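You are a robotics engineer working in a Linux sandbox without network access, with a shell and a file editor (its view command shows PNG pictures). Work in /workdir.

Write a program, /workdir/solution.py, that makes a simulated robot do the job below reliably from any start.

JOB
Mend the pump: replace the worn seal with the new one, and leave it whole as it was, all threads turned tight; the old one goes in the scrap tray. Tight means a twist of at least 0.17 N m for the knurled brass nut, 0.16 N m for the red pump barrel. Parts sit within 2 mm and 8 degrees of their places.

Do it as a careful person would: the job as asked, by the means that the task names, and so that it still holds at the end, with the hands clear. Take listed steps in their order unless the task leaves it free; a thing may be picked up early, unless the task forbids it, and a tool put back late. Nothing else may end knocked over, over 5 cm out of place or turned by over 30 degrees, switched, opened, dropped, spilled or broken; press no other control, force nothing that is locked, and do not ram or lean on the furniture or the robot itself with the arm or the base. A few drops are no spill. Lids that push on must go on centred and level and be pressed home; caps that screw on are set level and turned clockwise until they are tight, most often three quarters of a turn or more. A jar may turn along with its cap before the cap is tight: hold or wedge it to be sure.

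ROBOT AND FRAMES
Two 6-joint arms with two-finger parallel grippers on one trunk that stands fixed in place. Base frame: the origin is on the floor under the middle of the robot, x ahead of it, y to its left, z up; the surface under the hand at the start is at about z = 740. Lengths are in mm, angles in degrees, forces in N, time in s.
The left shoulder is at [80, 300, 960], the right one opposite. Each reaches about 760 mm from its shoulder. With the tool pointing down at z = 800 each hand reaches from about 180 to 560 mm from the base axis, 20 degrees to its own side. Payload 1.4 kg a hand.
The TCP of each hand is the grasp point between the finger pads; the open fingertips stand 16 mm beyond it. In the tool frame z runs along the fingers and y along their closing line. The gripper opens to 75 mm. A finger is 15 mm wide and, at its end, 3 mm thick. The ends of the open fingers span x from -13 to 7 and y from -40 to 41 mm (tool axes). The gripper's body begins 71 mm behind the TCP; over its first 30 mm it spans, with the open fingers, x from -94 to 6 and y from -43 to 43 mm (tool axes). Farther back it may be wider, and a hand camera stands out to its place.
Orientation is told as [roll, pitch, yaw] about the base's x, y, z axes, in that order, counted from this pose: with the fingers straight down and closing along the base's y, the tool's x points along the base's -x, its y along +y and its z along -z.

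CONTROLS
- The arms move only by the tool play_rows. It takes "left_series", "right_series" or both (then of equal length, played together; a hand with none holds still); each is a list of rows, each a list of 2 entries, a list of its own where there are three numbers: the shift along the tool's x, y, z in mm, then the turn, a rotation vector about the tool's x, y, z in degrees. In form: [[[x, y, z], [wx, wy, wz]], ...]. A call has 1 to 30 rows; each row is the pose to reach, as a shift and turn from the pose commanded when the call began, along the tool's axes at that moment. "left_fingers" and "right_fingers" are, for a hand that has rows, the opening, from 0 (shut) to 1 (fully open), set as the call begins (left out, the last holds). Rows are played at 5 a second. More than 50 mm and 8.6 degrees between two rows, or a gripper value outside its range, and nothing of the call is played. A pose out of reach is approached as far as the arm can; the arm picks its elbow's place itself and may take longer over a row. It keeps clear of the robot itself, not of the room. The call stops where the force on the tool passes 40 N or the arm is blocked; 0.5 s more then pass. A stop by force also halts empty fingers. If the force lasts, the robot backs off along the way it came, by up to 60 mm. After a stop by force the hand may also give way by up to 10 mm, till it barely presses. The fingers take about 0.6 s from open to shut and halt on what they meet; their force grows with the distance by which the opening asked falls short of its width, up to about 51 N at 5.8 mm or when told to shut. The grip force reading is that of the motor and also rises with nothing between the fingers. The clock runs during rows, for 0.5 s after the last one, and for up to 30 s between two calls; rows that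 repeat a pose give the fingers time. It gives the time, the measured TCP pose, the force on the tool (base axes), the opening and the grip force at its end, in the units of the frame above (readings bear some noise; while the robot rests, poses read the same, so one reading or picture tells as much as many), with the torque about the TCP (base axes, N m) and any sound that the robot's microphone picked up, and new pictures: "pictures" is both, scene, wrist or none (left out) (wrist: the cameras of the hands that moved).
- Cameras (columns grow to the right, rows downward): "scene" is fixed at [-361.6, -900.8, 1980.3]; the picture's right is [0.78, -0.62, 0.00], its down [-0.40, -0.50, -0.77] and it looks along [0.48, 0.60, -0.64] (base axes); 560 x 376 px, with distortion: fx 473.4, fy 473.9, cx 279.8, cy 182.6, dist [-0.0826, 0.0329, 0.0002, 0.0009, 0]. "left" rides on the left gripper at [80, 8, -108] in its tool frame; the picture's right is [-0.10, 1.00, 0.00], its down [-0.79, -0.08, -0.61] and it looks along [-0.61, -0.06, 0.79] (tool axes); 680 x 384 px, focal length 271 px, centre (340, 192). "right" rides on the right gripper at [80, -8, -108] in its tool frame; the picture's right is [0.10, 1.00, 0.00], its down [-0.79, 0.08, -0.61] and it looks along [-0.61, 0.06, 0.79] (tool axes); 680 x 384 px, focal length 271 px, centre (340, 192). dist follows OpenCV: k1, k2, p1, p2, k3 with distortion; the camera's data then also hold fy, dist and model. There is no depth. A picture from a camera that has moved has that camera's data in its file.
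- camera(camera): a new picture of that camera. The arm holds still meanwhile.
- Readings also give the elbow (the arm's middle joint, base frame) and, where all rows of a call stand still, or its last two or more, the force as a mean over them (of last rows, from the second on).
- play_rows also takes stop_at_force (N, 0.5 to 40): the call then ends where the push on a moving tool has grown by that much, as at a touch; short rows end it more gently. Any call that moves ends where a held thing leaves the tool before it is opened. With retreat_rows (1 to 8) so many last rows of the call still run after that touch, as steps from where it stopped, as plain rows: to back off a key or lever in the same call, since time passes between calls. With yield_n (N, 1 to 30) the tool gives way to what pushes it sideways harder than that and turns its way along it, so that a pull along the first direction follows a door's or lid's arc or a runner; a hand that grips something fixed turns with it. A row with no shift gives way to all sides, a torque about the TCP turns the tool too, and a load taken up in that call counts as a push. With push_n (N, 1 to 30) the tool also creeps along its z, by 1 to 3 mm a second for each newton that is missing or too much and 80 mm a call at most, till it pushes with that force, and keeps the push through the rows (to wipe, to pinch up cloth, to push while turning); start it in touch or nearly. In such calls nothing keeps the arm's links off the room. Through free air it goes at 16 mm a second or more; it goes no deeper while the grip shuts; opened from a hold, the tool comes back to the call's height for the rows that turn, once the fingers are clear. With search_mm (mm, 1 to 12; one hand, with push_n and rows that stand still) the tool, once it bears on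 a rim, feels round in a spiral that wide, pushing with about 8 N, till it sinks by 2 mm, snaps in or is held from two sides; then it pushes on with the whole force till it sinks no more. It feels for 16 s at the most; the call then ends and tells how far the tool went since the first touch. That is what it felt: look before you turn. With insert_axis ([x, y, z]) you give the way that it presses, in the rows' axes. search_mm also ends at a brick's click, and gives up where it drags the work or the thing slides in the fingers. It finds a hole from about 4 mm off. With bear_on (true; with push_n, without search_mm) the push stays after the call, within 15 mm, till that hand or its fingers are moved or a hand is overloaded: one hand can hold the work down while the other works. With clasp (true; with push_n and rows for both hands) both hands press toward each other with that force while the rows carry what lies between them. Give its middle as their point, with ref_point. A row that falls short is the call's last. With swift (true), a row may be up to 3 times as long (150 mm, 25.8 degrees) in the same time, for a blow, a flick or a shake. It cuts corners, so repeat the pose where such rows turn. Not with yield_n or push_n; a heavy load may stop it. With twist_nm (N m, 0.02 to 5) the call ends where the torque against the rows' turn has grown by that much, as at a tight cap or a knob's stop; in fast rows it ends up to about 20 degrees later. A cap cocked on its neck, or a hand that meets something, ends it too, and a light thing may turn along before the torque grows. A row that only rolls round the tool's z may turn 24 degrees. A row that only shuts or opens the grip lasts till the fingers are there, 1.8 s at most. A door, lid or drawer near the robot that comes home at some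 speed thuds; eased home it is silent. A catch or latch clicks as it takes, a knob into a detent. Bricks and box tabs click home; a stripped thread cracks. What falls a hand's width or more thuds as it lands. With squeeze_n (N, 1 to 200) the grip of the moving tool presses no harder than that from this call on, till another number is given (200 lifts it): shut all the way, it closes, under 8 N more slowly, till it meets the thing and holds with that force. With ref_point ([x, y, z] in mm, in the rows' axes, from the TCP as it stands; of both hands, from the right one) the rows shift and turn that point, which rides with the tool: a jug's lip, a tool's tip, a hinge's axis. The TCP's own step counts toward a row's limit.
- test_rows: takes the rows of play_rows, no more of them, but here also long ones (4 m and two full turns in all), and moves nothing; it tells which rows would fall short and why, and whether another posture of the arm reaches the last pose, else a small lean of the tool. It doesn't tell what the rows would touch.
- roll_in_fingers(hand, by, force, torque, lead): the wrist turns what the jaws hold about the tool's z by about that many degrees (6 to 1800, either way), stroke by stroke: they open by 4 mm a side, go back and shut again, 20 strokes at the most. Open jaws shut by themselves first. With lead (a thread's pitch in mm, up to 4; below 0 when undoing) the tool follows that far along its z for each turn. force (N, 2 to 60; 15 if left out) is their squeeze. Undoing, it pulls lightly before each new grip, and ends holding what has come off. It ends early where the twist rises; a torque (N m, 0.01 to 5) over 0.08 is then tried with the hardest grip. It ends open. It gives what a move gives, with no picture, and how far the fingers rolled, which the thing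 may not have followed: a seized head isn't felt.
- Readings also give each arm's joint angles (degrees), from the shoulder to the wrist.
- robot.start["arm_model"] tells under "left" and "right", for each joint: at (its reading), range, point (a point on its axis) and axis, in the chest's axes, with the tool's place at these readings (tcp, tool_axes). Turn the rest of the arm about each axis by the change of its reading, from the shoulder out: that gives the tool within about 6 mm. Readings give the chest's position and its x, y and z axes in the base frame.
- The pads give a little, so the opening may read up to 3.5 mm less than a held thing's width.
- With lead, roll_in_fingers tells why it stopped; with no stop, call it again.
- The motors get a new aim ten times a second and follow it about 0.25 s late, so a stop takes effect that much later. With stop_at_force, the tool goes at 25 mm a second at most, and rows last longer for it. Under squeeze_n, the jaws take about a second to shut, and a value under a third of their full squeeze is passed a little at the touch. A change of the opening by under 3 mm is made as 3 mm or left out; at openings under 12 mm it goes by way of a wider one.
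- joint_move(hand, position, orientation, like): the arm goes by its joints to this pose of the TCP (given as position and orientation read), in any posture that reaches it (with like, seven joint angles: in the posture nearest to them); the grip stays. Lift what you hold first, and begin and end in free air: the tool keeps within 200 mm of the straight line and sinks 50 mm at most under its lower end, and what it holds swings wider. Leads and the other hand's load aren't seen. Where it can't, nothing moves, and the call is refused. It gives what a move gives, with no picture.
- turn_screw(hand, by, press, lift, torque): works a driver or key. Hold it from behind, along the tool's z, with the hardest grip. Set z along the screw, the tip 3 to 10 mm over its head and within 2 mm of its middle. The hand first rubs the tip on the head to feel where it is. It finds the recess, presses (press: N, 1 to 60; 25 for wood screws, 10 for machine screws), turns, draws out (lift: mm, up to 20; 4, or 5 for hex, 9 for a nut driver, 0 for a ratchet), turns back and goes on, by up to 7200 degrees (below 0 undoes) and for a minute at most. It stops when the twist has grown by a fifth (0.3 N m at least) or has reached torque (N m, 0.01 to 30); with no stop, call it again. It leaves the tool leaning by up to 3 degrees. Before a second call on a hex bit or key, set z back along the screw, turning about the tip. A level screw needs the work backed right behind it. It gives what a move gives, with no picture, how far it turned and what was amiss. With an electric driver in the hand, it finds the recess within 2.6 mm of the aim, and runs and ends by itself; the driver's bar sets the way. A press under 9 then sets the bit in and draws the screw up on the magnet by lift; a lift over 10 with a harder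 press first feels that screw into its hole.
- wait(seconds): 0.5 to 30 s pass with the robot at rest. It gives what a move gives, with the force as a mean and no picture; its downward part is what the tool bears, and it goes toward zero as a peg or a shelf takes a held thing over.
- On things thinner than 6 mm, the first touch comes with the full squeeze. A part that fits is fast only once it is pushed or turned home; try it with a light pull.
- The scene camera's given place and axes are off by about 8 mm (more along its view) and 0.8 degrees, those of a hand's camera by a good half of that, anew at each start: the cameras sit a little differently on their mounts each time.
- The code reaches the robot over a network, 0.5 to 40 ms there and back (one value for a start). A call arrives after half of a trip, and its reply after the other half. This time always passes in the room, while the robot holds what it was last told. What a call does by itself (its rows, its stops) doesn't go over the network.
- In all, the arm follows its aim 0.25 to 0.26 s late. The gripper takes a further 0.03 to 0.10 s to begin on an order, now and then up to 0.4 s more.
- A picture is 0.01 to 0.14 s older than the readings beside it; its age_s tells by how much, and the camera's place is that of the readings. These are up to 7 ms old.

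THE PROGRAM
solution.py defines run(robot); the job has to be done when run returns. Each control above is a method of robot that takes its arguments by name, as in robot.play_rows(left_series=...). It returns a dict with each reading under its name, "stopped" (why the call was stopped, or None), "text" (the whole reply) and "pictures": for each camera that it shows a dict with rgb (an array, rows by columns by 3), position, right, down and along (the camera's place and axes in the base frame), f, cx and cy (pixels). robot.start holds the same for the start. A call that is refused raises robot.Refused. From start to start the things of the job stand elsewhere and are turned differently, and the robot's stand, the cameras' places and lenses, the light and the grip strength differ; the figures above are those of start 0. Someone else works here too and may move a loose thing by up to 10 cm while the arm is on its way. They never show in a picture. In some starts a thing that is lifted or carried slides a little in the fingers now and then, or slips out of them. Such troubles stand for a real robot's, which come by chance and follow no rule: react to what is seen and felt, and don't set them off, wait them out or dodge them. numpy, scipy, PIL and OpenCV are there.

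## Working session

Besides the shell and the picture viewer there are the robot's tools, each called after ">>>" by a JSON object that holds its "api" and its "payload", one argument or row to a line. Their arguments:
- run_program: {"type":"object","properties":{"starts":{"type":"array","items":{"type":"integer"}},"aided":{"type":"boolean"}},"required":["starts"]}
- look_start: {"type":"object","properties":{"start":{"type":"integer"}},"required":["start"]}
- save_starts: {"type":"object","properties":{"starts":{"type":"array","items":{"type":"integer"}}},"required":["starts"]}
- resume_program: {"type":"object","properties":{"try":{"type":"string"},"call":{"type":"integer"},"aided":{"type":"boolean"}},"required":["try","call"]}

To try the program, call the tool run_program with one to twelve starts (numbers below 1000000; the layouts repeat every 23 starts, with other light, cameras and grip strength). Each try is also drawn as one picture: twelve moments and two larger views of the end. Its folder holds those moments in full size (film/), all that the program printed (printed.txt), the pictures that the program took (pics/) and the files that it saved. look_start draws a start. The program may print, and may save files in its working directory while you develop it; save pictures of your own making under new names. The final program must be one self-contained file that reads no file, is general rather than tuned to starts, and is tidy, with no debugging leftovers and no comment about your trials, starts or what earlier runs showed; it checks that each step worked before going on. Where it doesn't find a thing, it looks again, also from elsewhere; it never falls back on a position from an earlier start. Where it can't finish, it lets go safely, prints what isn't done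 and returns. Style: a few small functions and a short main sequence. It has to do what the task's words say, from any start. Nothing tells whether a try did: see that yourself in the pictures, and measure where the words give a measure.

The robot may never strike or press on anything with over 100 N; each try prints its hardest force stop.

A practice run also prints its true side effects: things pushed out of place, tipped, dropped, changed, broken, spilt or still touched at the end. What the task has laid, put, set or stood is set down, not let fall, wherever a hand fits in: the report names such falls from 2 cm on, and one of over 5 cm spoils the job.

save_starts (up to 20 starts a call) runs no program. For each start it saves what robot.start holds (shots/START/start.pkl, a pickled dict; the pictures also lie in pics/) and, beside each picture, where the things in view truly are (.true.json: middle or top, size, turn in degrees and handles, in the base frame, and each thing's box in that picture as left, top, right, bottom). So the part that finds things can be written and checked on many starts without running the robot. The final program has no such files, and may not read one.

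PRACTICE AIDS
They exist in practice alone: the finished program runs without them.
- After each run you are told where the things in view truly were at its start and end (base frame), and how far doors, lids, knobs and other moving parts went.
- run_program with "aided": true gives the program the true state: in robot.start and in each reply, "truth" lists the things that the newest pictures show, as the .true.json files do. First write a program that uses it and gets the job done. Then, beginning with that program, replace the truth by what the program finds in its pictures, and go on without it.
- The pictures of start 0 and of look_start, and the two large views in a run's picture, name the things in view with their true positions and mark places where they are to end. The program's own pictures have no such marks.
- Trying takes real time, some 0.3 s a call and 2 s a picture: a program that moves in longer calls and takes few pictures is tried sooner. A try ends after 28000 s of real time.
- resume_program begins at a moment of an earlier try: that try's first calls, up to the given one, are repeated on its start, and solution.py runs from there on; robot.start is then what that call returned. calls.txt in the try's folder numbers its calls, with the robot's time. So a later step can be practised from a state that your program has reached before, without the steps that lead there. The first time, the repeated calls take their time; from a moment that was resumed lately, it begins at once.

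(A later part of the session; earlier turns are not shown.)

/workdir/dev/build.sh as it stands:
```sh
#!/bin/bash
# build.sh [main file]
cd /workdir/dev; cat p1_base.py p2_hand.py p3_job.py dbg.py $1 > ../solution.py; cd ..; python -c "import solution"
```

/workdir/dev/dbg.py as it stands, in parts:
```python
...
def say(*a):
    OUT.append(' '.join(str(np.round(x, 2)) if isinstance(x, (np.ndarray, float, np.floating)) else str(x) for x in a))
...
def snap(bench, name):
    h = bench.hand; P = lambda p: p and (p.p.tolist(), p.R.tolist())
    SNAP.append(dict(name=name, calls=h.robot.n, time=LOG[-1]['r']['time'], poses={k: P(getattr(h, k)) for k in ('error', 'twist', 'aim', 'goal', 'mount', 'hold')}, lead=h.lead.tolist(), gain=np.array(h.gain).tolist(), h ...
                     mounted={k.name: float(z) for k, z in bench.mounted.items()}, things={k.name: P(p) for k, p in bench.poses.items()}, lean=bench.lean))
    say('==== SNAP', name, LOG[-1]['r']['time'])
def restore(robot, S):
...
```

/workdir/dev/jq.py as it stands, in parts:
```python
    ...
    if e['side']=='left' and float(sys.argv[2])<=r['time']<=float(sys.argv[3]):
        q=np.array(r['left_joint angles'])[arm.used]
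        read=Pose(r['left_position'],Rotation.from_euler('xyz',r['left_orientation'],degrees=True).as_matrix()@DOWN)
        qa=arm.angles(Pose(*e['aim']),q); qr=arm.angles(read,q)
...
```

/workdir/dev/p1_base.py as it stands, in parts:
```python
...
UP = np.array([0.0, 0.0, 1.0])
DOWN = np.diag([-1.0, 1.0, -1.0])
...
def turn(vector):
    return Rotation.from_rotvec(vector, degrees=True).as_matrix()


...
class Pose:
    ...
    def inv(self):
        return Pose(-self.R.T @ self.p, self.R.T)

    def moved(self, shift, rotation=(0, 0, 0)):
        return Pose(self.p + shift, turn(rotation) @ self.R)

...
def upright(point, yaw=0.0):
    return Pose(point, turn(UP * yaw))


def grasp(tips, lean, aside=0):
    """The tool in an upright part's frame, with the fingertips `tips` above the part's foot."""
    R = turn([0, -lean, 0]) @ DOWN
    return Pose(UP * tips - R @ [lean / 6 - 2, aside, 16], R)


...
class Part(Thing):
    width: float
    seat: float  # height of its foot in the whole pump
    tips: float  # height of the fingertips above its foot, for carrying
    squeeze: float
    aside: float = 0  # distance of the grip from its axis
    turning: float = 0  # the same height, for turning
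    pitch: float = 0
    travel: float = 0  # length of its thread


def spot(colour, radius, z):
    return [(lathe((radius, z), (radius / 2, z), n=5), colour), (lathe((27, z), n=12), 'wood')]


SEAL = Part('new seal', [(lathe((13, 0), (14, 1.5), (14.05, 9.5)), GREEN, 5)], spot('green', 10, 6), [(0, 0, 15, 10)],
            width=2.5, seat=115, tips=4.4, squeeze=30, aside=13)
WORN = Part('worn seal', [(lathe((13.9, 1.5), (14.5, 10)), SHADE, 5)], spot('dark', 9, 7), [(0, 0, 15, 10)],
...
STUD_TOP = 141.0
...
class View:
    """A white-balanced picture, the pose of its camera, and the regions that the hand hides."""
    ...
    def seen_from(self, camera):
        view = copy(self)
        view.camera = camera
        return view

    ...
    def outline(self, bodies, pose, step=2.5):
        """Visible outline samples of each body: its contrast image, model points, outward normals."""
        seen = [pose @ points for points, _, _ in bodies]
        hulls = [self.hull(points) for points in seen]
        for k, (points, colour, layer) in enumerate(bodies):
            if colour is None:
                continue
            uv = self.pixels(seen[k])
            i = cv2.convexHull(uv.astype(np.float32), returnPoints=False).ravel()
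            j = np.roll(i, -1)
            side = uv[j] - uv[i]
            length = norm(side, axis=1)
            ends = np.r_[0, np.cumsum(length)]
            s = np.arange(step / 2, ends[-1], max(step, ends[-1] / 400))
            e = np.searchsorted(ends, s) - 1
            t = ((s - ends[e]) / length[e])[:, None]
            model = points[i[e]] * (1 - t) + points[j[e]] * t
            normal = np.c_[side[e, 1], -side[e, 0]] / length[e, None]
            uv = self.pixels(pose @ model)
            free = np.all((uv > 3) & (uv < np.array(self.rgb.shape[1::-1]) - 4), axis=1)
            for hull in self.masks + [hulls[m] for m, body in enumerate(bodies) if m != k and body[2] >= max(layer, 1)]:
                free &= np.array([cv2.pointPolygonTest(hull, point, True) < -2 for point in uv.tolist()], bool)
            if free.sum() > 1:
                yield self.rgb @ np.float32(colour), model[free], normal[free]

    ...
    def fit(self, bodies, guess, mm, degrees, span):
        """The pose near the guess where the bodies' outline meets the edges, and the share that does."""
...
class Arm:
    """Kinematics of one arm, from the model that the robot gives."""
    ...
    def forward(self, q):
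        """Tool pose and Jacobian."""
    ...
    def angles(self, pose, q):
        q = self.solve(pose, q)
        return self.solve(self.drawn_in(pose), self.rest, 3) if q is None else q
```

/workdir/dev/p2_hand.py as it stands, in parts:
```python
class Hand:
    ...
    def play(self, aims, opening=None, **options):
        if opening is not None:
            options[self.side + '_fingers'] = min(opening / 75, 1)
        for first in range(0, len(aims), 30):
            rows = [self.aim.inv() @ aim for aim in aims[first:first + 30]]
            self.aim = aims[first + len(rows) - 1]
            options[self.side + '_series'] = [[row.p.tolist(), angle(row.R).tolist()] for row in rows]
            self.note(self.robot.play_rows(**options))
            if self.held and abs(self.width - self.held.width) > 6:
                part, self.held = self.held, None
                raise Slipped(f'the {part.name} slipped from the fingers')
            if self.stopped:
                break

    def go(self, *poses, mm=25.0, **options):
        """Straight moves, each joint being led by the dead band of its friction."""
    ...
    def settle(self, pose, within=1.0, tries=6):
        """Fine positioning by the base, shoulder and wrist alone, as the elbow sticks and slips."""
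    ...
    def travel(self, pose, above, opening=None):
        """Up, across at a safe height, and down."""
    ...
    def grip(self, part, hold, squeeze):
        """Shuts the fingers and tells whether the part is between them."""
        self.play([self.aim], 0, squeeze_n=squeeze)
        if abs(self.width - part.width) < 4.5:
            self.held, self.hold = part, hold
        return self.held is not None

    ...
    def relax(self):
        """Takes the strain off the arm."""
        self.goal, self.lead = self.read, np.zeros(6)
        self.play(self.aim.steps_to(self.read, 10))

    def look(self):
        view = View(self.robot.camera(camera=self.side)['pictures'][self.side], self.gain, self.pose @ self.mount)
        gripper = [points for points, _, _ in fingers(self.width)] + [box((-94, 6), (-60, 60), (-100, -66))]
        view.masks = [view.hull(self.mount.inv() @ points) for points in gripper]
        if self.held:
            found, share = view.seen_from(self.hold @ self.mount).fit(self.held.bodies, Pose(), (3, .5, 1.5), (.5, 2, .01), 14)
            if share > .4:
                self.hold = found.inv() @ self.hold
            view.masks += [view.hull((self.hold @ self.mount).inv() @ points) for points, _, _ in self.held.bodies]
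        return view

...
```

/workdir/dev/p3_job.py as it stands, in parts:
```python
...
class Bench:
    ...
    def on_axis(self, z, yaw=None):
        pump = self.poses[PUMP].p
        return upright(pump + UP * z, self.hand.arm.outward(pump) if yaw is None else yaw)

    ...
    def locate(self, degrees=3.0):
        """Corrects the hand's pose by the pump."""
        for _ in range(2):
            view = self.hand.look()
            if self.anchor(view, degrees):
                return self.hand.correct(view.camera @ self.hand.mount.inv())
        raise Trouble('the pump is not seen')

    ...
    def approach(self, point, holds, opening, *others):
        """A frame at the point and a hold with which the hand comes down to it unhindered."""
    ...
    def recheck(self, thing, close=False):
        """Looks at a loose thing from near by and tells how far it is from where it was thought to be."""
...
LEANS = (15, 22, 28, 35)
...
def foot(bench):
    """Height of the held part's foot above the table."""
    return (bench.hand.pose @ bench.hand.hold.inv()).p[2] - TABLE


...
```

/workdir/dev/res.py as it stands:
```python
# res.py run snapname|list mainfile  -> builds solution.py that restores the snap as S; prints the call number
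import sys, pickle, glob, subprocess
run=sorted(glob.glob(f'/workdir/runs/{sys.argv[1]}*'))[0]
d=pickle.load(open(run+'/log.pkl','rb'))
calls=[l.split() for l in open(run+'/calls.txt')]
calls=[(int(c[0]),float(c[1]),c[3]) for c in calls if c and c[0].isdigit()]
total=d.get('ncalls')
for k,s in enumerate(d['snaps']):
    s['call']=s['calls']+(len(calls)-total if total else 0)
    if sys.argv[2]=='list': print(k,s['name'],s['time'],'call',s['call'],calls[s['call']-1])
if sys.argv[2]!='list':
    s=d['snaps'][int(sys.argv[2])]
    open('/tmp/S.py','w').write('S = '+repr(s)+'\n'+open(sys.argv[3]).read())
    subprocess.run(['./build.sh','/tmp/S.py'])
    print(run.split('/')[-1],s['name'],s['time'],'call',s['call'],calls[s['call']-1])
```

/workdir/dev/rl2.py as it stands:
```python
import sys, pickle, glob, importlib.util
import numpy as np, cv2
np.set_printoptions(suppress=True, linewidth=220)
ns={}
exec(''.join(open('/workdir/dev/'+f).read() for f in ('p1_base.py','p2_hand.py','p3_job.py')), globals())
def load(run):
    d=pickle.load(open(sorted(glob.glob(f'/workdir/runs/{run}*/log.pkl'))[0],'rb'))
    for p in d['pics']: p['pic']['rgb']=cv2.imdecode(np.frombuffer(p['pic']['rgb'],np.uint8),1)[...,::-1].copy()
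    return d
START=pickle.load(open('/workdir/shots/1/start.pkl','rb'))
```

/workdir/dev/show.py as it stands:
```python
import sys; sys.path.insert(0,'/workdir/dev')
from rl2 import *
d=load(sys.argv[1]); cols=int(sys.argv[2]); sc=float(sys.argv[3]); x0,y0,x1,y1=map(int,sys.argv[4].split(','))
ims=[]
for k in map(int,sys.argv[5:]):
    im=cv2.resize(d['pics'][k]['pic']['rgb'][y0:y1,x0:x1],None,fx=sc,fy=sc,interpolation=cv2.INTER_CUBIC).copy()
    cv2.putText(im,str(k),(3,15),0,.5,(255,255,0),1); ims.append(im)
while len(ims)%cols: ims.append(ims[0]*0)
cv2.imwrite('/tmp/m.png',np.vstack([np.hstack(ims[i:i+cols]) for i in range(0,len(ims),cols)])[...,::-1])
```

View /tmp/m.png

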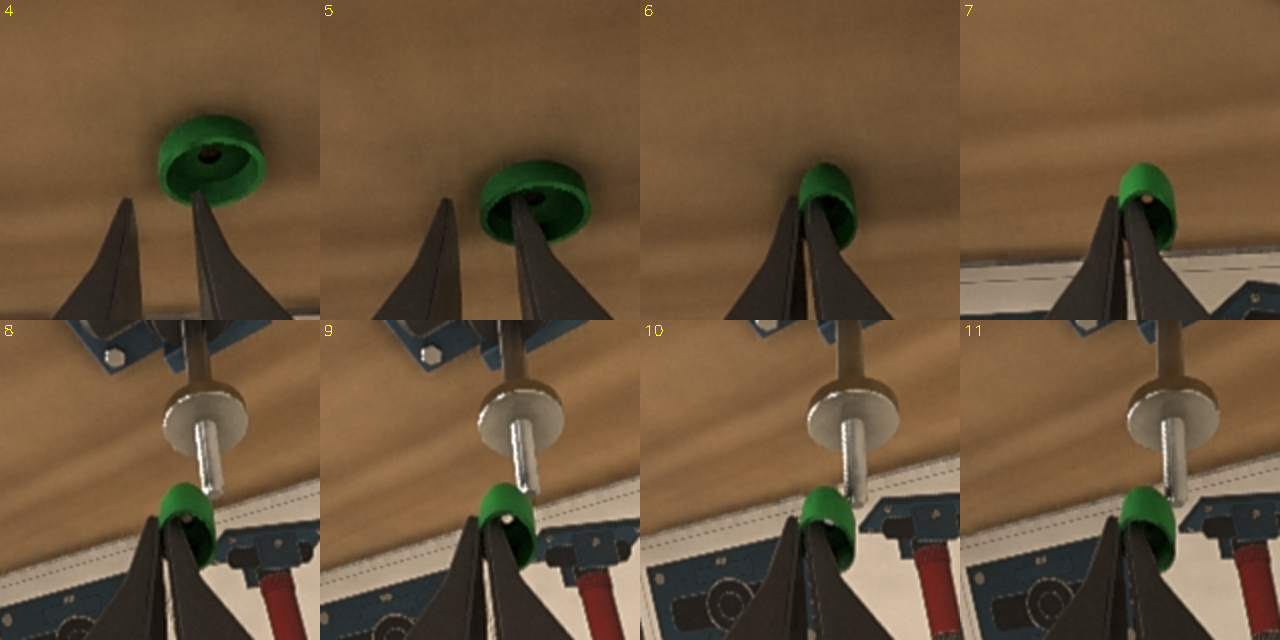

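```bash
cd /workdir/dev && cat > e13.py <<'E'
def main(robot):
    bench = restore(robot, S); hand = bench.hand; part = SEAL; opening = 14
    bench.poses[part] = upright([539.5, 9, 742])
    frame, hold = bench.approach(bench.poses[part].p, [grasp(part.tips, l, part.aside) for l in LEANS], opening, part)
    over = lambda z: Pose(bench.poses[part].p + UP * z, frame.R)
    bench.travel(over(25) @ hold, opening); bench.recheck(part, close=True)
    hand.go(over(12) @ hold, mm=4); bench.recheck(part, close=True)
    hand.go(over(-6) @ hold, mm=4)
    z0 = hand.read.p[2]
    hand.relax()
    for k in range(14):
        hand.play([hand.aim.moved(UP * 1)])
        if hand.read.p[2] > z0 + 1: break
    hand.look()
    hand.play([hand.aim] * 2, 0, squeeze_n=3); hand.look()
    hand.play([hand.aim] * 2, 0, squeeze_n=10); hand.look()
    hand.play([hand.aim] * 2, 0, squeeze_n=30); hand.look()
    hand.go(over(20) @ hold, mm=6); hand.look()
E
python res.py 014 8 e13.py
```

```text
014_start1 stripped 525.3 call 252 (252, 525.3, 'play_rows')
```

>>> {"api": "resume_program", "payload": {
  "try": "014_start1",
  "call": 252,
  "aided": true
}}

```text
start 1: the program ran to its end; ended at 542 s after 18 calls; force stops 0; side effects: pp seal is still touched; picture: runs/017_start1/film.png
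truly, at the start (base frame, mm): new seal middle [538.0, 7.0, 745.0], turned -40.0 degrees; red pump barrel middle [477.0, 105.0, 854.0], turned -90.0 degrees; scrap top [358.0, -49.0, 744.0], turned 162.0 degrees; brush wheel middle [437.0, -290.0, 756.0], turned -75.0 degrees; front orange clip middle [432.0, -433.0, 776.0], turned to 80.0 degrees (shut 0.0, open 80.0); brush wheel middle [517.0, -300.0, 756.0], turned -84.0 degrees; paddle wheel middle [512.0, -235.0, 756.0], turned -100.0 degrees; black handle middle [470.0, -180.0, 751.0], turned -86.0 degrees; blue cleaner tub middle [461.0, -425.0, 764.0], turned -90.0 degrees; back orange clip middle [512.0, -433.0, 776.0], turned to 80.0 degrees (shut 0.0, open 80.0); yellow sponge middle [437.0, -550.0, 767.0], turned -76.0 degrees; scrap tray middle [358.0, -49.0, 751.0], turned 162.0 degrees; leaflet middle [726.0, -425.0, 873.0], turned -90.0 degrees; clear cleaner lid middle [517.0, -615.0, 758.0], turned -87.0 degrees; leaflet middle [739.0, 32.0, 873.0], turned -96.0 degrees
truly, at the end (base frame, mm): new seal middle [535.0, 6.0, 755.0], turned -46.0 degrees; white spreader middle [319.0, 190.0, 748.0], turned -92.0 degrees; knurled brass nut middle [300.0, 111.0, 744.0], turned -125.0 degrees; red pump barrel middle [393.0, 369.0, 804.0], turned 62.0 degrees; worn seal middle [362.0, -47.0, 749.0], turned -122.0 degrees; scrap top [358.0, -49.0, 744.0], turned 162.0 degrees; scrap tray middle [358.0, -49.0, 751.0], turned 162.0 degrees; black handle middle [470.0, -180.0, 751.0], turned -86.0 degrees; front orange clip middle [432.0, -433.0, 776.0], turned to 80.0 degrees (shut 0.0, open 80.0); leaflet middle [739.0, 32.0, 873.0], turned -96.0 degrees; brush wheel middle [437.0, -290.0, 756.0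], turned -75.0 degrees; paddle wheel middle [512.0, -235.0, 756.0], turned -100.0 degrees; blue cleaner tub middle [461.0, -425.0, 764.0], turned -90.0 degrees; back orange clip middle [512.0, -433.0, 776.0], turned to 80.0 degrees (shut 0.0, open 80.0); yellow sponge middle [437.0, -550.0, 767.0], turned -76.0 degrees; brush wheel middle [517.0, -300.0, 756.0], turned -84.0 degrees
truly, parts that move: front orange clip turns from 0 (shut) to 80 (open) degrees: 80 at the start, 80 to 80 on the way, 80 at the end; back orange clip turns from 0 (shut) to 80 (open) degrees: 80 at the start, 80 to 80 on the way, 80 at the end
real 20 cpu 1 pics 7 last []
```

```bash
cd /workdir/dev && grep -v "search" ../runs/017_start1/trace.txt | tail -30 | cut -c1-170; python show.py 017 5 2.4 290,100,395,200 2 3 4 5 6
```

```text
 525.3 l restore                  p=[361.1 -45.8 821.9] o=[ -0.3 -13.3 -52.4] miss=[0. 0. 0.] F=[3.1, -3.6, -4.6] Tz=0.02 w=39.4 g=0.1
 526.8 l go<travel<travel         p=[360.4 -41.7 908.4] o=[  0.1 -14.3 -49.9] miss=[ 0.1 -1.8  6.6] F=[-0.2, 1.1, -3.3] Tz=-0.01 w=39.4 g=0.2
 531.2 l go<travel<travel         p=[532.9  -2.8 791. ] o=[ -0.2 -22.5 -15.9] miss=[-1.3  0.5 -4.1] F=[-2.0, 0.7, 1.3] Tz=0.01 w=14.0 g=0.0
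       pic 0 recheck
         fit recheck 0.97 d [-0.76  1.75  1.96] [0.11 0.31 0.  ]
 532.4 l go                       p=[531.2  -1.4 778.7] o=[ -0.2 -22.4 -15.9] miss=[-0.4  0.9 -2.9] F=[2.3, -2.1, 1.3] Tz=-0.01 w=14.0 g=0.1
       pic 1 recheck
         fit recheck 1.0 d [-0.2   0.22  0.2 ] [0.13 0.38 0.  ]
 534.0 l go                       p=[532.2  -1.1 762.9] o=[ -0.2 -22.6 -15.7] miss=[-1.6  0.8 -4.9] F=[-3.3, 1.3, 2.4] Tz=-0.03 w=14.0 g=0.3
 535.0 l relax                    p=[532.8  -2.4 764.4] o=[ -0.4 -22.7 -15.7] miss=[-0.6  1.3 -1.5] F=[3.9, -1.9, -1.8] Tz=-0.01 w=14.0 g=0.1
 535.7 l                          p=[532.9  -1.9 764.1] o=[ -0.4 -22.6 -15.7] miss=[-0.7  0.8 -1.2] F=[-1.6, 0.5, 1.0] Tz=0.03 w=14.0 g=0.0
       pic 2 
 537.1 l                          p=[533.2  -2.  763.9] o=[ -0.3 -22.9 -15.7] miss=[-1.   0.9 -1. ] F=[6.5, -4.1, 0.2] Tz=0.04 w=4.7 g=1.8
       pic 3 
 538.6 l                          p=[533.5  -3.4 765.5] o=[ -0.4 -23.  -15.8] miss=[-1.3  2.3 -2.6] F=[7.9, -5.1, -1.0] Tz=-0.03 w=2.3 g=13.4
       pic 4 
 540.1 l                          p=[533.9  -2.7 765.4] o=[ -0.4 -22.9 -15.7] miss=[-1.7  1.6 -2.5] F=[-1.0, 0.9, 1.4] Tz=0.02 w=1.6 g=28.9
       pic 5 
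 541.6 l go                       p=[528.4   1.  775.2] o=[  0.2 -21.4 -16.2] miss=[ 2.2 -1.3  8.8] F=[3.8, -3.3, -2.6] Tz=0.03 w=1.6 g=28.5
       pic 6 
```

View /tmp/m.png

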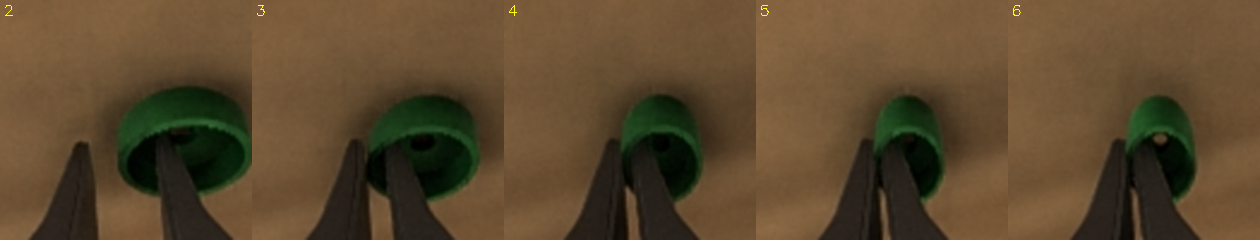

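```bash
cd /workdir/dev && python - <<'E'
s=open('p1_base.py').read()
s=s.replace("width=2.5, seat=115, tips=4.4, squeeze=30, aside=13)","width=28, seat=115, tips=1.4, squeeze=5)")
s=s.replace("""    aside: float = 0  # distance of the grip from its axis
""","")
s=s.replace("""def grasp(tips, lean, aside=0):""","""def grasp(tips, lean):""").replace("[lean / 6 - 2, aside, 16]","[lean / 6 - 2, 0, 16]")
s=s.replace("""    travel: float = 0  # length of its thread
""","""    travel: float = 0  # length of its thread

    def pinched(self, width):
        \"\"\"Its bodies between fingers that are so far apart.\"\"\"
        scale = min(1, (width + .3) / self.width) if self is SEAL else 1
        return [(points * [1, scale, 1], colour, layer) for points, colour, layer in self.bodies]
""")
open('p1_base.py','w').write(s)
s=open('p2_hand.py').read()
s=s.replace("""            found, share = view.seen_from(self.hold @ self.mount).fit(self.held.bodies, Pose(), (3, .5, 1.5), (.5, 2, .01), 14)""",
"""            bodies = self.held.pinched(self.width)
            found, share = view.seen_from(self.hold @ self.mount).fit(bodies, Pose(), (3, .5, .7), (.5, 2, .01), 14)""")
s=s.replace("for points, _, _ in self.held.bodies]","for points, _, _ in bodies]")
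s=s.replace("if self.held and abs(self.width - self.held.width) > 6:","if self.held and self.width < 8:")
s=s.replace("if abs(self.width - part.width) < 4.5:","if -(16 if part is SEAL else 4.5) < self.width - part.width < 4.5:")
open('p2_hand.py','w').write(s)
E
cat > e14.py <<'E'
def main(robot):
    bench = restore(robot, S); hand = bench.hand; part = SEAL; opening = 46
    bench.poses[part] = upright([538.7, 10.8, 744])
    frame, hold = bench.approach(bench.poses[part].p, [grasp(part.tips, l) for l in LEANS], opening, part)
    over = lambda z: Pose(bench.poses[part].p + UP * z, frame.R)
    bench.travel(over(25) @ hold, opening); bench.recheck(part, close=True)
    hand.go(over(10) @ hold, mm=4); bench.recheck(part, close=True)
    hand.go(over(-6) @ hold, mm=4)
    hand.grip(part, hold, 9); hand.look()
    hand.go(over(50) @ hold, mm=12); hand.look(); del bench.poses[part]
    snap(bench, 'lifted')
    bench.travel(bench.on_axis(STUD_TOP + 20) @ hand.hold)
    bench.locate(1)
    snap(bench, 'over stud')
    arm = hand.arm
    for j, step in ((3, .1), (4, .1), (0, .06), (1, .15)):
        hand.relax()
        q0 = arm.angles(hand.aim, hand.q)
        for n, k in enumerate([*range(1, 13), *range(11, -13, -1), *range(-11, 1)]):
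            q = q0.copy(); q[j] += step * k
            hand.play([arm.forward(q)[0]])
            if n % 6 == 5: bench.locate(1)
E
python res.py 014 8 e14.py
```

```text
014_start1 stripped 525.3 call 252 (252, 525.3, 'play_rows')
```

>>> {"api": "resume_program", "payload": {
  "try": "014_start1",
  "call": 252,
  "aided": true
}}

```text
start 1: the program ran to its end; ended at 693 s after 242 calls; force stops 0; side effects: pp seal is still touched; picture: runs/018_start1/film.png
truly, at the start (base frame, mm): new seal middle [538.0, 7.0, 745.0], turned -40.0 degrees; red pump barrel middle [477.0, 105.0, 854.0], turned -90.0 degrees; scrap top [358.0, -49.0, 744.0], turned 162.0 degrees; brush wheel middle [437.0, -290.0, 756.0], turned -75.0 degrees; front orange clip middle [432.0, -433.0, 776.0], turned to 80.0 degrees (shut 0.0, open 80.0); brush wheel middle [517.0, -300.0, 756.0], turned -84.0 degrees; paddle wheel middle [512.0, -235.0, 756.0], turned -100.0 degrees; black handle middle [470.0, -180.0, 751.0], turned -86.0 degrees; blue cleaner tub middle [461.0, -425.0, 764.0], turned -90.0 degrees; back orange clip middle [512.0, -433.0, 776.0], turned to 80.0 degrees (shut 0.0, open 80.0); yellow sponge middle [437.0, -550.0, 767.0], turned -76.0 degrees; scrap tray middle [358.0, -49.0, 751.0], turned 162.0 degrees; leaflet middle [726.0, -425.0, 873.0], turned -90.0 degrees; clear cleaner lid middle [517.0, -615.0, 758.0], turned -87.0 degrees; leaflet middle [739.0, 32.0, 873.0], turned -96.0 degrees
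truly, at the end (base frame, mm): new seal middle [478.0, 105.0, 899.0], turned -39.0 degrees; white spreader middle [319.0, 190.0, 748.0], turned -92.0 degrees; knurled brass nut middle [300.0, 111.0, 744.0], turned -125.0 degrees; red pump barrel middle [393.0, 369.0, 804.0], turned 62.0 degrees; worn seal middle [362.0, -47.0, 749.0], turned -122.0 degrees; scrap top [358.0, -49.0, 744.0], turned 162.0 degrees; front orange clip middle [432.0, -433.0, 776.0], turned to 80.0 degrees (shut 0.0, open 80.0); brush wheel middle [437.0, -290.0, 756.0], turned -75.0 degrees; blue cleaner tub middle [461.0, -425.0, 764.0], turned -90.0 degrees; scrap tray middle [358.0, -49.0, 751.0], turned 162.0 degrees; back orange clip middle [512.0, -433.0, 776.0], turned to 80.0 degrees (shut 0.0, open 80.0); yellow sponge middle [437.0, -550.0, 767.0], turned -76.0 degrees; leaflet middle [739.0, 32.0, 873.0], turned -96.0 degrees; brush wheel middle [517.0, -300.0, 756.0], turned -84.0 degrees; paddle wheel middle [512.0, -235.0, 756.0], turned -100.0 degrees; black handle middle [470.0, -180.0, 751.0], turned -86.0 degrees
truly, parts that move: front orange clip turns from 0 (shut) to 80 (open) degrees: 80 at the start, 80 to 80 on the way, 80 at the end; back orange clip turns from 0 (shut) to 80 (open) degrees: 80 at the start, 80 to 80 on the way, 80 at the end
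real 173 cpu 5 pics 37 last over stud
```

```bash
cd /workdir/dev && grep -v "search" ../runs/018_start1/trace.txt | head -24 | cut -c1-190; cat > t_id.py <<'E'
from rl2 import *
import matplotlib; matplotlib.use('Agg'); import matplotlib.pyplot as plt
d=load('018'); arm=Arm(START,'left'); t0=d['snaps'][1]['time']
T,QA,QR=[],[],[]
for e in d['log']:
    r=e['r']
    if r['time']>=t0:
        q=np.array(r['left_joint angles'])[arm.used]
        read=Pose(r['left_position'],Rotation.from_euler('xyz',r['left_orientation'],degrees=True).as_matrix()@DOWN)
        T.append(r['time']); QA.append(arm.angles(Pose(*e['aim']),q)); QR.append(arm.angles(read,q))
QA,QR=np.array(QA),np.array(QR)
fig,ax=plt.subplots(6,1,figsize=(13,10))
for j in range(5):
    ax[j].plot(T,QA[:,j],'.-',ms=2); ax[j].plot(T,QR[:,j],'.-',ms=3); ax[j].grid(); ax[j].set_ylabel(j)
P=[p for p in d['pics'] if p['t']>=t0]
E=[]
for p in P:
    f=p['fits'][-1]; cam=Pose(*f['guess'])@Pose(*f['rel']).inv(); true=cam@Pose(*p['mount']).inv(); E.append(true.p-p['read'][0])
E=np.array(E); R=turn(UP*-25); ax[5].plot([p['t'] for p in P],(E-E.mean(0))@R,'.-'); ax[5].grid(); ax[5].set_xlim(ax[0].get_xlim()); ax[5].legend(['out','left','z'])
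plt.tight_layout(); plt.savefig('/tmp/m.png',dpi=85)
print(arm.forward(QR[0])[1][:3].T@R)
E
python t_id.py
```

```text
 525.3 l restore                  p=[361.1 -45.8 821.9] o=[ -0.3 -13.3 -52.4] miss=[0. 0. 0.] F=[3.1, -3.6, -4.6] Tz=0.02 w=39.4 g=0.1
 526.8 l go<travel<travel         p=[360.9 -42.1 908. ] o=[  0.1 -14.3 -49.9] miss=[-0.4 -1.4  7. ] F=[-0.5, 1.3, -3.2] Tz=-0.01 w=39.4 g=0.2
 530.5 l go<travel<travel         p=[534.3  11.5 789.1] o=[ -0.2 -22.1 -15.9] miss=[ 0.1  0.5 -3.2] F=[-3.6, 1.7, 1.9] Tz=-0.03 w=46.0 g=0.0
       pic 0 recheck
         fit recheck 1.0 d [ 0.07  0.11 -0.46] [0.37 0.46 0.  ]
 532.0 l go                       p=[534.9  11.1 773.6] o=[ -0.2 -22.2 -15.9] miss=[-0.4  1.  -3.2] F=[-1.5, 0.5, 2.1] Tz=-0.06 w=46.0 g=0.1
       pic 1 recheck
         fit recheck 1.0 d [-0.02 -0.03 -0.31] [0.01 0.47 0.  ]
 533.6 l go                       p=[535.6  11.8 760.2] o=[ -0.2 -22.3 -15.7] miss=[-1.1  0.3 -6.1] F=[1.7, -2.0, 3.4] Tz=-0.06 w=46.0 g=0.0
 536.3 l grip                     p=[536.6  12.8 760.3] o=[ -0.1 -22.4 -15.7] miss=[-2.1 -0.7 -6.2] F=[-3.4, 2.0, 2.2] Tz=-0.01 w=16.8 g=9.9
         fit look 0.97 d [-3.69 -0.15 -0.  ] [0.1  0.85 0.  ]
       pic 2  hold [ 5.61 -0.15 15.92] [ -0.1  -22.85   0.02] part [537.39  12.43   3.45] truth ([537.0, 9.0, 745.0], -30.0, 0)
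 538.0 l go                       p=[534.2  15.3 801.9] o=[  0.3 -21.3 -15.8] miss=[ 0.3 -3.2  8.2] F=[-7.1, 3.6, -2.1] Tz=-0.02 w=16.8 g=10.3 part=[534.7  15.1  45. ]
         fit look 1.0 d [ 0.29  0.06 -0.25] [0.06 0.15 0.  ]
       pic 3  hold [ 5.44 -0.09 16.27] [ -0.16 -23.     0.03] part [534.99  15.09  44.76] truth ([534.0, 11.0, 786.0], -30.0, 1)
==== SNAP lifted 538.0
 539.6 l go<travel<travel         p=[520.3  24.4 905.6] o=[  0.3 -21.2 -15.9] miss=[-1.1 -2.9  9.5] F=[-0.7, 1.2, -2.7] Tz=-0.08 w=16.8 g=10.0 part=[521.1  24.2 148.5]
 541.8 l go<travel<travel         p=[477.8 108.1 913.3] o=[ -0.3 -22.3 -24.6] miss=[-0.2 -1.3  4.8] F=[6.7, -4.1, 1.7] Tz=0.06 w=16.8 g=10.1 part=[478.8 107.5 156.2]
         fit look 0.91 d [ 0.18 -0.01 -0.28] [0.04 0.36 0.  ]
       pic 4 locate hold [ 5.39 -0.1  16.59] [ -0.19 -23.36   0.04] part [478.95 107.43 155.93] truth ([477.0, 103.0, 899.0], -39.0, 0)
         fit anchor 0.91 d [ 2.27  2.03 -0.23] [-0.12 -0.27  0.3 ]
         error [-0.62  2.99  2.56] [-0.05 -1.09  0.24] true [476.38 105.76 913.56]
==== SNAP over stud 541.8
 542.7 l relax                    p=[476.4 105.8 913.2] o=[ -0.2 -21.9 -24.9] miss=[0.  0.  0.4] F=[0.6, -0.4, 0.1] Tz=0.03 w=16.8 g=10.6 part=[477.4 105.1 155.8]Traceback (most recent call last):
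  File "/workdir/dev/t_id.py", line 2, in <module>
    import matplotlib; matplotlib.use('Agg'); import matplotlib.pyplot as plt
    ^^^^^^^^^^^^^^^^^
ModuleNotFoundError: No module named 'matplotlib'
```

View /tmp/m.png

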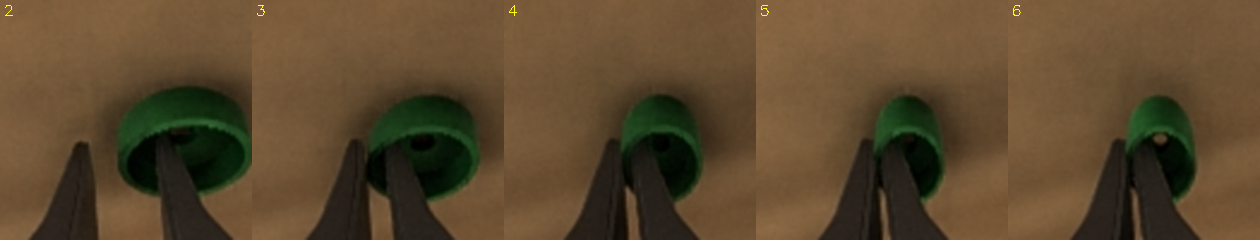

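```bash
cd /workdir/dev && cat >> rl2.py <<'E'
def plot(panels, T=None, W=1250, H=165, out='/tmp/m.png'):
    """panels: list of (label, [(t, y), ...])"""
    cols=[(200,80,0),(0,0,220),(0,150,0),(150,0,150)]
    T=T or (min(np.min(t) for _,c in panels for t,_ in c),max(np.max(t) for _,c in panels for t,_ in c))
    ims=[]
    for label,curves in panels:
        im=np.full((H,W,3),255,np.uint8); lo=min(np.min(y) for _,y in curves); hi=max(np.max(y) for _,y in curves)+1e-6
        step=[s for s in (.05,.1,.2,.5,1,2,5,10,20,50,100) if (hi-lo)/s<8][0]
        Y=lambda y:H-8-(np.array(y)-lo)/(hi-lo)*(H-16)
        for g in np.arange(np.ceil(lo/step)*step,hi,step):
            cv2.line(im,(45,int(Y(g))),(W,int(Y(g))),(220,220,220)); cv2.putText(im,f'{g:.1f}',(0,int(Y(g))+4),0,.38,(0,0,0))
        for (t,y),c in zip(curves,cols):
            pts=np.int32(np.c_[50+(np.array(t)-T[0])/(T[1]-T[0])*(W-60),Y(y)]); cv2.polylines(im,[pts],False,c,1,cv2.LINE_AA)
            for p in pts: cv2.circle(im,tuple(p),2,c,-1)
        cv2.putText(im,str(label),(55,14),0,.5,(0,0,0)); im[-1]=0; ims.append(im)
    cv2.imwrite(out,np.vstack(ims))
def joints(d,t0=0,t1=1e9):
    arm=Arm(START,'left'); T,QA,QR=[],[],[]
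    for e in d['log']:
        r=e['r']
        if t0<=r['time']<=t1 and e['side']=='left':
            q=np.array(r['left_joint angles'])[arm.used]
            read=Pose(r['left_position'],Rotation.from_euler('xyz',r['left_orientation'],degrees=True).as_matrix()@DOWN)
            T.append(r['time']); QA.append(arm.angles(Pose(*e['aim']),q)); QR.append(arm.angles(read,q))
    return np.array(T),np.array(QA),np.array(QR)
def mkview(p, camera=None):
    v=View(p['pic'],p['gain'],camera or Pose(*p['camera'])); v.masks=p['masks']; return v
E
cat > t_id.py <<'E'
from rl2 import *
d=load('018'); arm=Arm(START,'left'); t0=d['snaps'][1]['time']
T,QA,QR=joints(d,t0)
P=[p for p in d['pics'] if p['t']>=t0]
E=[]
for p in P:
    f=p['fits'][-1]; cam=Pose(*f['guess'])@Pose(*f['rel']).inv(); true=cam@Pose(*p['mount']).inv(); E.append(true.p-p['read'][0])
E=np.array(E); R=turn(UP*-25); E=(E-E.mean(0))@R
plot([(j,[(T,QA[:,j]),(T,QR[:,j])]) for j in range(5)]+[('true-read out(blue) left(red) z(green)',[([p['t'] for p in P],E[:,k]) for k in range(3)])])
print((arm.forward(QR[0])[1][:3].T@R).round(2))
E
python t_id.py; grep "hold" ../runs/018_start1/trace.txt | awk 'NR%4==0' | cut -c1-150
```

```text
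[[-0.01 -8.05  0.  ]
 [-0.86  0.   -7.7 ]
 [-4.7   0.01 -5.16]
 [-4.19  0.   -0.79]
 [ 0.    2.9  -0.  ]
 [-0.03 -0.77 -0.  ]]
       pic 5 locate hold [ 5.28 -0.07 16.92] [ -0.24 -23.65   0.05] part [475.7  106.11 155.28] truth ([475.0, 104.0, 898.0], -39.0, 0)
       pic 9 locate hold [ 5.19 -0.08 17.01] [ -0.46 -23.51   0.09] part [477.85 104.6  155.43] truth ([477.0, 103.0, 899.0], -39.0, 0)
       pic 13 locate hold [ 4.97 -0.08 17.39] [ -0.58 -23.02   0.12] part [477.9  105.35 154.15] truth ([477.0, 103.0, 897.0], -39.0, 0)
       pic 17 locate hold [ 4.79 -0.06 17.71] [ -0.77 -22.99   0.16] part [478.02 105.11 153.53] truth ([477.0, 103.0, 897.0], -39.0, 0)
       pic 21 locate hold [ 5.05 -0.04 17.21] [ -0.93 -23.12   0.19] part [476.84 102.58 154.06] truth ([477.0, 102.0, 897.0], -39.0, 0)
       pic 25 locate hold [ 5.24 -0.04 16.92] [ -1.08 -23.38   0.22] part [477.27 104.64 154.19] truth ([477.0, 102.0, 897.0], -39.0, 0)
       pic 29 locate hold [ 5.05 -0.02 17.22] [ -1.23 -23.33   0.25] part [478.58 108.   151.43] truth ([478.0, 105.0, 895.0], -39.0, 0)
       pic 33 locate hold [ 5.56  0.07 16.44] [ -1.38 -23.89   0.27] part [477.7  106.84 149.25] truth ([478.0, 105.0, 892.0], -39.0, 1)
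```

View /tmp/m.png

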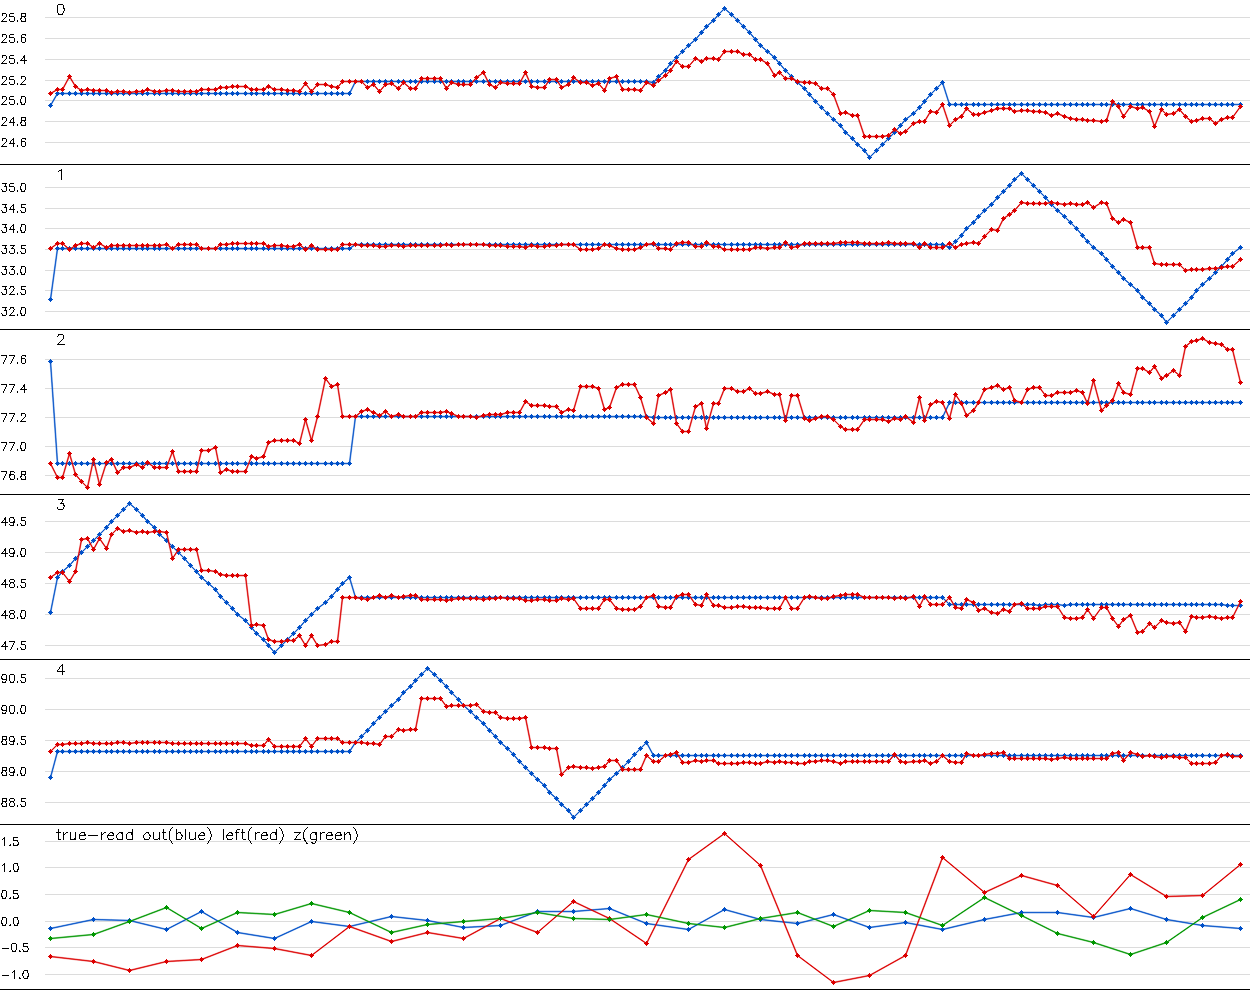

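```bash
cd /workdir/dev && cat > e15.py <<'E'
def main(robot):
    bench = restore(robot, S); hand = bench.hand; part = SEAL
    hold0 = hand.hold
    def look():
        hand.hold = hold0; bench.locate(1)
        say('   OFFSET', bench.on_axis(0).inv() @ (hand.pose @ hand.hold.inv()).p)
    look()
    hand.go(bench.on_axis(STUD_TOP + 6) @ hand.hold, mm=4)
    hand.settle(bench.on_axis(STUD_TOP + 5) @ hand.hold, tries=3)
    look()
    hand.go(bench.on_axis(STUD_TOP - 8) @ hand.hold, mm=3)
    look()
    centre = hand.aim
    def wiggle(r):
        a = np.linspace(0, 2 * np.pi, 13)
        for k in range(0, 12, 3):
            hand.play([centre.moved([r * np.cos(t), r * np.sin(t), 0]) for t in a[k:k + 3]])
            if foot(bench) < STUD_TOP - 3: break
        hand.play([centre]); look()
        return foot(bench) < STUD_TOP - 3
    for w, r in ((None, 3), (None, 6), (21.5, 3), (None, 5), (26, 2), (None, 4)):
        if w: hand.play([hand.aim] * 2, w); look()
        if wiggle(r): break
    snap(bench, 'on')
    if foot(bench) < STUD_TOP - 3:
        hand.go(bench.on_axis(125) @ hand.hold, mm=3); look()
        hand.go(bench.on_axis(108) @ hand.hold, mm=3); look()
E
python res.py 018 1 e15.py
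```

```text
018_start1 over stud 541.8 call 266 (266, 541.8, 'camera')
```

>>> {"api": "resume_program", "payload": {
  "try": "018_start1",
  "call": 266,
  "aided": true
}}

```text
start 1: the program ran to its end; ended at 563 s after 27 calls; force stops 0; side effects: none; picture: runs/019_start1/film.png
truly, at the start (base frame, mm): new seal middle [538.0, 7.0, 745.0], turned -40.0 degrees; red pump barrel middle [477.0, 105.0, 854.0], turned -90.0 degrees; scrap top [358.0, -49.0, 744.0], turned 162.0 degrees; brush wheel middle [437.0, -290.0, 756.0], turned -75.0 degrees; front orange clip middle [432.0, -433.0, 776.0], turned to 80.0 degrees (shut 0.0, open 80.0); brush wheel middle [517.0, -300.0, 756.0], turned -84.0 degrees; paddle wheel middle [512.0, -235.0, 756.0], turned -100.0 degrees; black handle middle [470.0, -180.0, 751.0], turned -86.0 degrees; blue cleaner tub middle [461.0, -425.0, 764.0], turned -90.0 degrees; back orange clip middle [512.0, -433.0, 776.0], turned to 80.0 degrees (shut 0.0, open 80.0); yellow sponge middle [437.0, -550.0, 767.0], turned -76.0 degrees; scrap tray middle [358.0, -49.0, 751.0], turned 162.0 degrees; leaflet middle [726.0, -425.0, 873.0], turned -90.0 degrees; clear cleaner lid middle [517.0, -615.0, 758.0], turned -87.0 degrees; leaflet middle [739.0, 32.0, 873.0], turned -96.0 degrees
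truly, at the end (base frame, mm): new seal middle [542.0, 274.0, 754.0], turned 123.0 degrees; white spreader middle [319.0, 190.0, 748.0], turned -92.0 degrees; knurled brass nut middle [300.0, 111.0, 744.0], turned -125.0 degrees; red pump barrel middle [393.0, 369.0, 804.0], turned 62.0 degrees; worn seal middle [362.0, -47.0, 749.0], turned -122.0 degrees; scrap top [358.0, -49.0, 744.0], turned 162.0 degrees; front orange clip middle [432.0, -433.0, 776.0], turned to 80.0 degrees (shut 0.0, open 80.0); brush wheel middle [437.0, -290.0, 756.0], turned -75.0 degrees; scrap tray middle [358.0, -49.0, 751.0], turned 162.0 degrees; blue cleaner tub middle [461.0, -425.0, 764.0], turned -90.0 degrees; back orange clip middle [512.0, -433.0, 776.0], turned to 80.0 degrees (shut 0.0, open 80.0); leaflet middle [739.0, 32.0, 873.0], turned -96.0 degrees; yellow sponge middle [437.0, -550.0, 767.0], turned -76.0 degrees; brush wheel middle [517.0, -300.0, 756.0], turned -84.0 degrees; paddle wheel middle [512.0, -235.0, 756.0], turned -100.0 degrees; black handle middle [470.0, -180.0, 751.0], turned -86.0 degrees
truly, parts that move: front orange clip turns from 0 (shut) to 80 (open) degrees: 80 at the start, 80 to 80 on the way, 80 at the end; back orange clip turns from 0 (shut) to 80 (open) degrees: 80 at the start, 80 to 80 on the way, 80 at the end
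real 26 cpu 2 pics 9 last on
```

```bash
cd /workdir/dev && grep -v "search\|  fit\|  error" ../runs/019_start1/trace.txt | cut -c1-9,33-190; python show.py 019 6 2.4 295,85,385,195 $(seq 0 $(( $(grep -c " pic " ../runs/019_start1/trace.txt) - 1 )))
```

```text
 541.8 l   p=[477.9 104.3 910.9] o=[  0.2 -21.  -27.5] miss=[0. 0. 0.] F=[5.6, -4.2, 0.7] Tz=0.06 w=16.8 g=10.1
       pi5.27 -0.12 16.84] [ -0.24 -23.38   0.05] part [477.69 104.88 155.87] truth ([477.0, 103.0, 899.0], -39.0, 0)
   OFFSET
 543.3 l   p=[476.4 107.4 903.1] o=[ -0.2 -22.7 -24.8] miss=[ 0.7 -0.3  1.4] F=[4.9, -3.5, 1.1] Tz=0.08 w=16.8 g=9.4 part=[477.9 106.6 145.5]
       pi5.27 -0.07 16.94] [ -0.23 -23.66   0.04] part [477.91 106.61 145.46] truth ([477.0, 104.0, 889.0], -39.0, 1)
   OFFSET
 545.0 l   p=[478.2 106.3 899. ] o=[ -0.2 -24.2 -24.8] miss=[-1.2  0.8 -8.4] F=[5.3, -3.5, 6.8] Tz=0.05 w=16.8 g=10.5 part=[480.1 105.3 141.4]
       pi4.64 -0.16 17.51] [ -0.28 -28.24   0.05] part [480.78 104.84 141.12] truth ([479.0, 104.0, 886.0], -40.0, 4)
   OFFSET
 546.3 l   p=[478.1 106.8 899.7] o=[ -0.7 -24.5 -24.6] miss=[-1.5  0.4 -8.4] F=[2.5, -2.5, 6.0] Tz=0.07 w=17.2 g=10.6 part=[480.7 105.3 141.9]
 547.4 l   p=[477.9 106.7 899.7] o=[ -0.7 -25.  -24.6] miss=[-1.3  0.5 -8.4] F=[3.6, -2.6, 5.6] Tz=0.06 w=16.8 g=9.9 part=[480.7 105.1 141.9]
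 548.6 l   p=[477.4 105.4 899.7] o=[ -0.7 -25.  -24.7] miss=[-0.8  1.8 -8.4] F=[0.7, -0.5, 5.0] Tz=-0.01 w=16.8 g=10.6 part=[480.2 103.8 141.9]
 549.7 l   p=[478.  106.2 899.6] o=[ -0.7 -24.9 -24.6] miss=[-1.4  1.  -8.3] F=[-6.3, 3.0, 1.6] Tz=0.04 w=16.8 g=9.6 part=[480.8 104.6 141.8]
 550.5 l   p=[478.1 106.3 899.8] o=[ -0.7 -24.9 -24.6] miss=[-1.5  0.9 -8.5] F=[0.8, -1.8, 4.2] Tz=0.01 w=16.8 g=10.5 part=[480.9 104.7 142. ]
       pihold [ 4.67 -0.23 17.41] [ -0.22 -28.03   0.04] part [480.77 104.66 142.06] truth ([479.0, 104.0, 886.0], -40.0, 3)
   OFFSET
 551.8 l   p=[481.  109.  899.6] o=[ -1.  -25.1 -24.5] miss=[-4.3 -1.6 -8.4] F=[0.5, -2.2, 3.4] Tz=0.11 w=17.2 g=9.9 part=[483.7 107.2 141.9]
 552.9 l   p=[480.5 108.1 899.4] o=[ -1.  -26.1 -24.6] miss=[-3.8 -0.7 -8.2] F=[4.2, -2.0, 4.4] Tz=-0.01 w=16.8 g=10.5 part=[483.5 106.2 141.7]
 554.0 l   p=[479.7 106.2 899.3] o=[ -0.8 -26.  -24.9] miss=[-3.   1.2 -8.1] F=[-5.8, 4.0, 0.6] Tz=-0.11 w=17.2 g=10.1 part=[482.6 104.3 141.6]
 555.2 l   p=[481.4 106.6 899.2] o=[ -0.7 -24.8 -24.8] miss=[-4.7  0.8 -8. ] F=[-6.9, 3.3, 1.2] Tz=-0.03 w=16.8 g=9.8 part=[484.  104.9 141.4]
 555.9 l   p=[481.6 107.5 899.5] o=[ -0.7 -25.2 -24.7] miss=[-4.9 -0.1 -8.3] F=[6.3, -2.6, 6.5] Tz=0.0 w=17.2 g=10.0 part=[484.3 105.8 141.8]
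       pihold [ 4.13 -0.22 18.35] [ -0.33 -27.84   0.06] part [485.14 105.39 141.15] truth ([483.0, 105.0, 886.0], -40.0, 3)
   OFFSET
 557.0 l   p=[481.1 108.1 898.1] o=[ -0.7 -25.  -24.5] miss=[-3.9 -0.4 -6.9] F=[2.9, -1.8, 2.7] Tz=0.01 w=21.8 g=0.0 part=[484.5 106.  139.7]
       pi5.34 -2.01 12.89] [ -0.22 -26.64   0.04] part [472.45 109.65 139.95] truth ([486.0, 98.0, 869.0], -132.0, 90)
   OFFSET
 558.3 l   p=[481.7 108.6 896.7] o=[ -0.9 -25.  -24.5] miss=[-4.1 -1.1 -6. ] F=[-0.7, -0.8, 1.6] Tz=0.03 w=21.8 g=0.2 part=[473.  110.1 138.6]
 559.5 l   p=[475.9 109.7 890.7] o=[ -0.9 -23.9 -24.6] miss=[ 1.7 -2.2  0. ] F=[1.9, -1.0, 0.9] Tz=0.03 w=21.8 g=0.0 part=[466.9 111.4 132.7]
       ! 
 560.2 l   p=[476.2 110.1 890.5] o=[ -0.9 -23.9 -24.6] miss=[ 1.4 -2.6  0.2] F=[-4.9, 2.1, -0.3] Tz=0.0 w=21.8 g=0.0 part=[467.2 111.8 132.5]
       pihold [ 5.39 -0.1  16.59] [ -0.19 -23.36   0.04] part [477.62 109.04 133.15] truth ([545.0, 269.0, 754.0], 123.0, 90)
   OFFSET
==== SNAP
 561.5 l   p=[476.6 108.9 881.2] o=[ -0.6 -23.4 -24.7] miss=[ 0.7 -1.9  1.2] F=[-2.3, 0.9, 0.7] Tz=-0.07 w=21.8 g=0.0 part=[478.  108.  123.8]
       pi5.39 -0.1  16.59] [ -0.19 -23.36   0.04] part [478.01 107.99 123.84] truth ([542.0, 274.0, 754.0], 123.0, 90)
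   OFFSET
 563.4 l   p=[478.6 109.1 874.2] o=[ -0.5 -23.7 -24.8] miss=[-1.3 -2.1 -8.9] F=[3.6, 0.6, 6.6] Tz=-0.07 w=21.8 g=0.1 part=[480.1 108.1 116.9]
       pi5.39 -0.1  16.59] [ -0.19 -23.36   0.04] part [480.08 108.11 116.88] truth ([542.0, 274.0, 754.0], 123.0, 90)
   OFFSET
```

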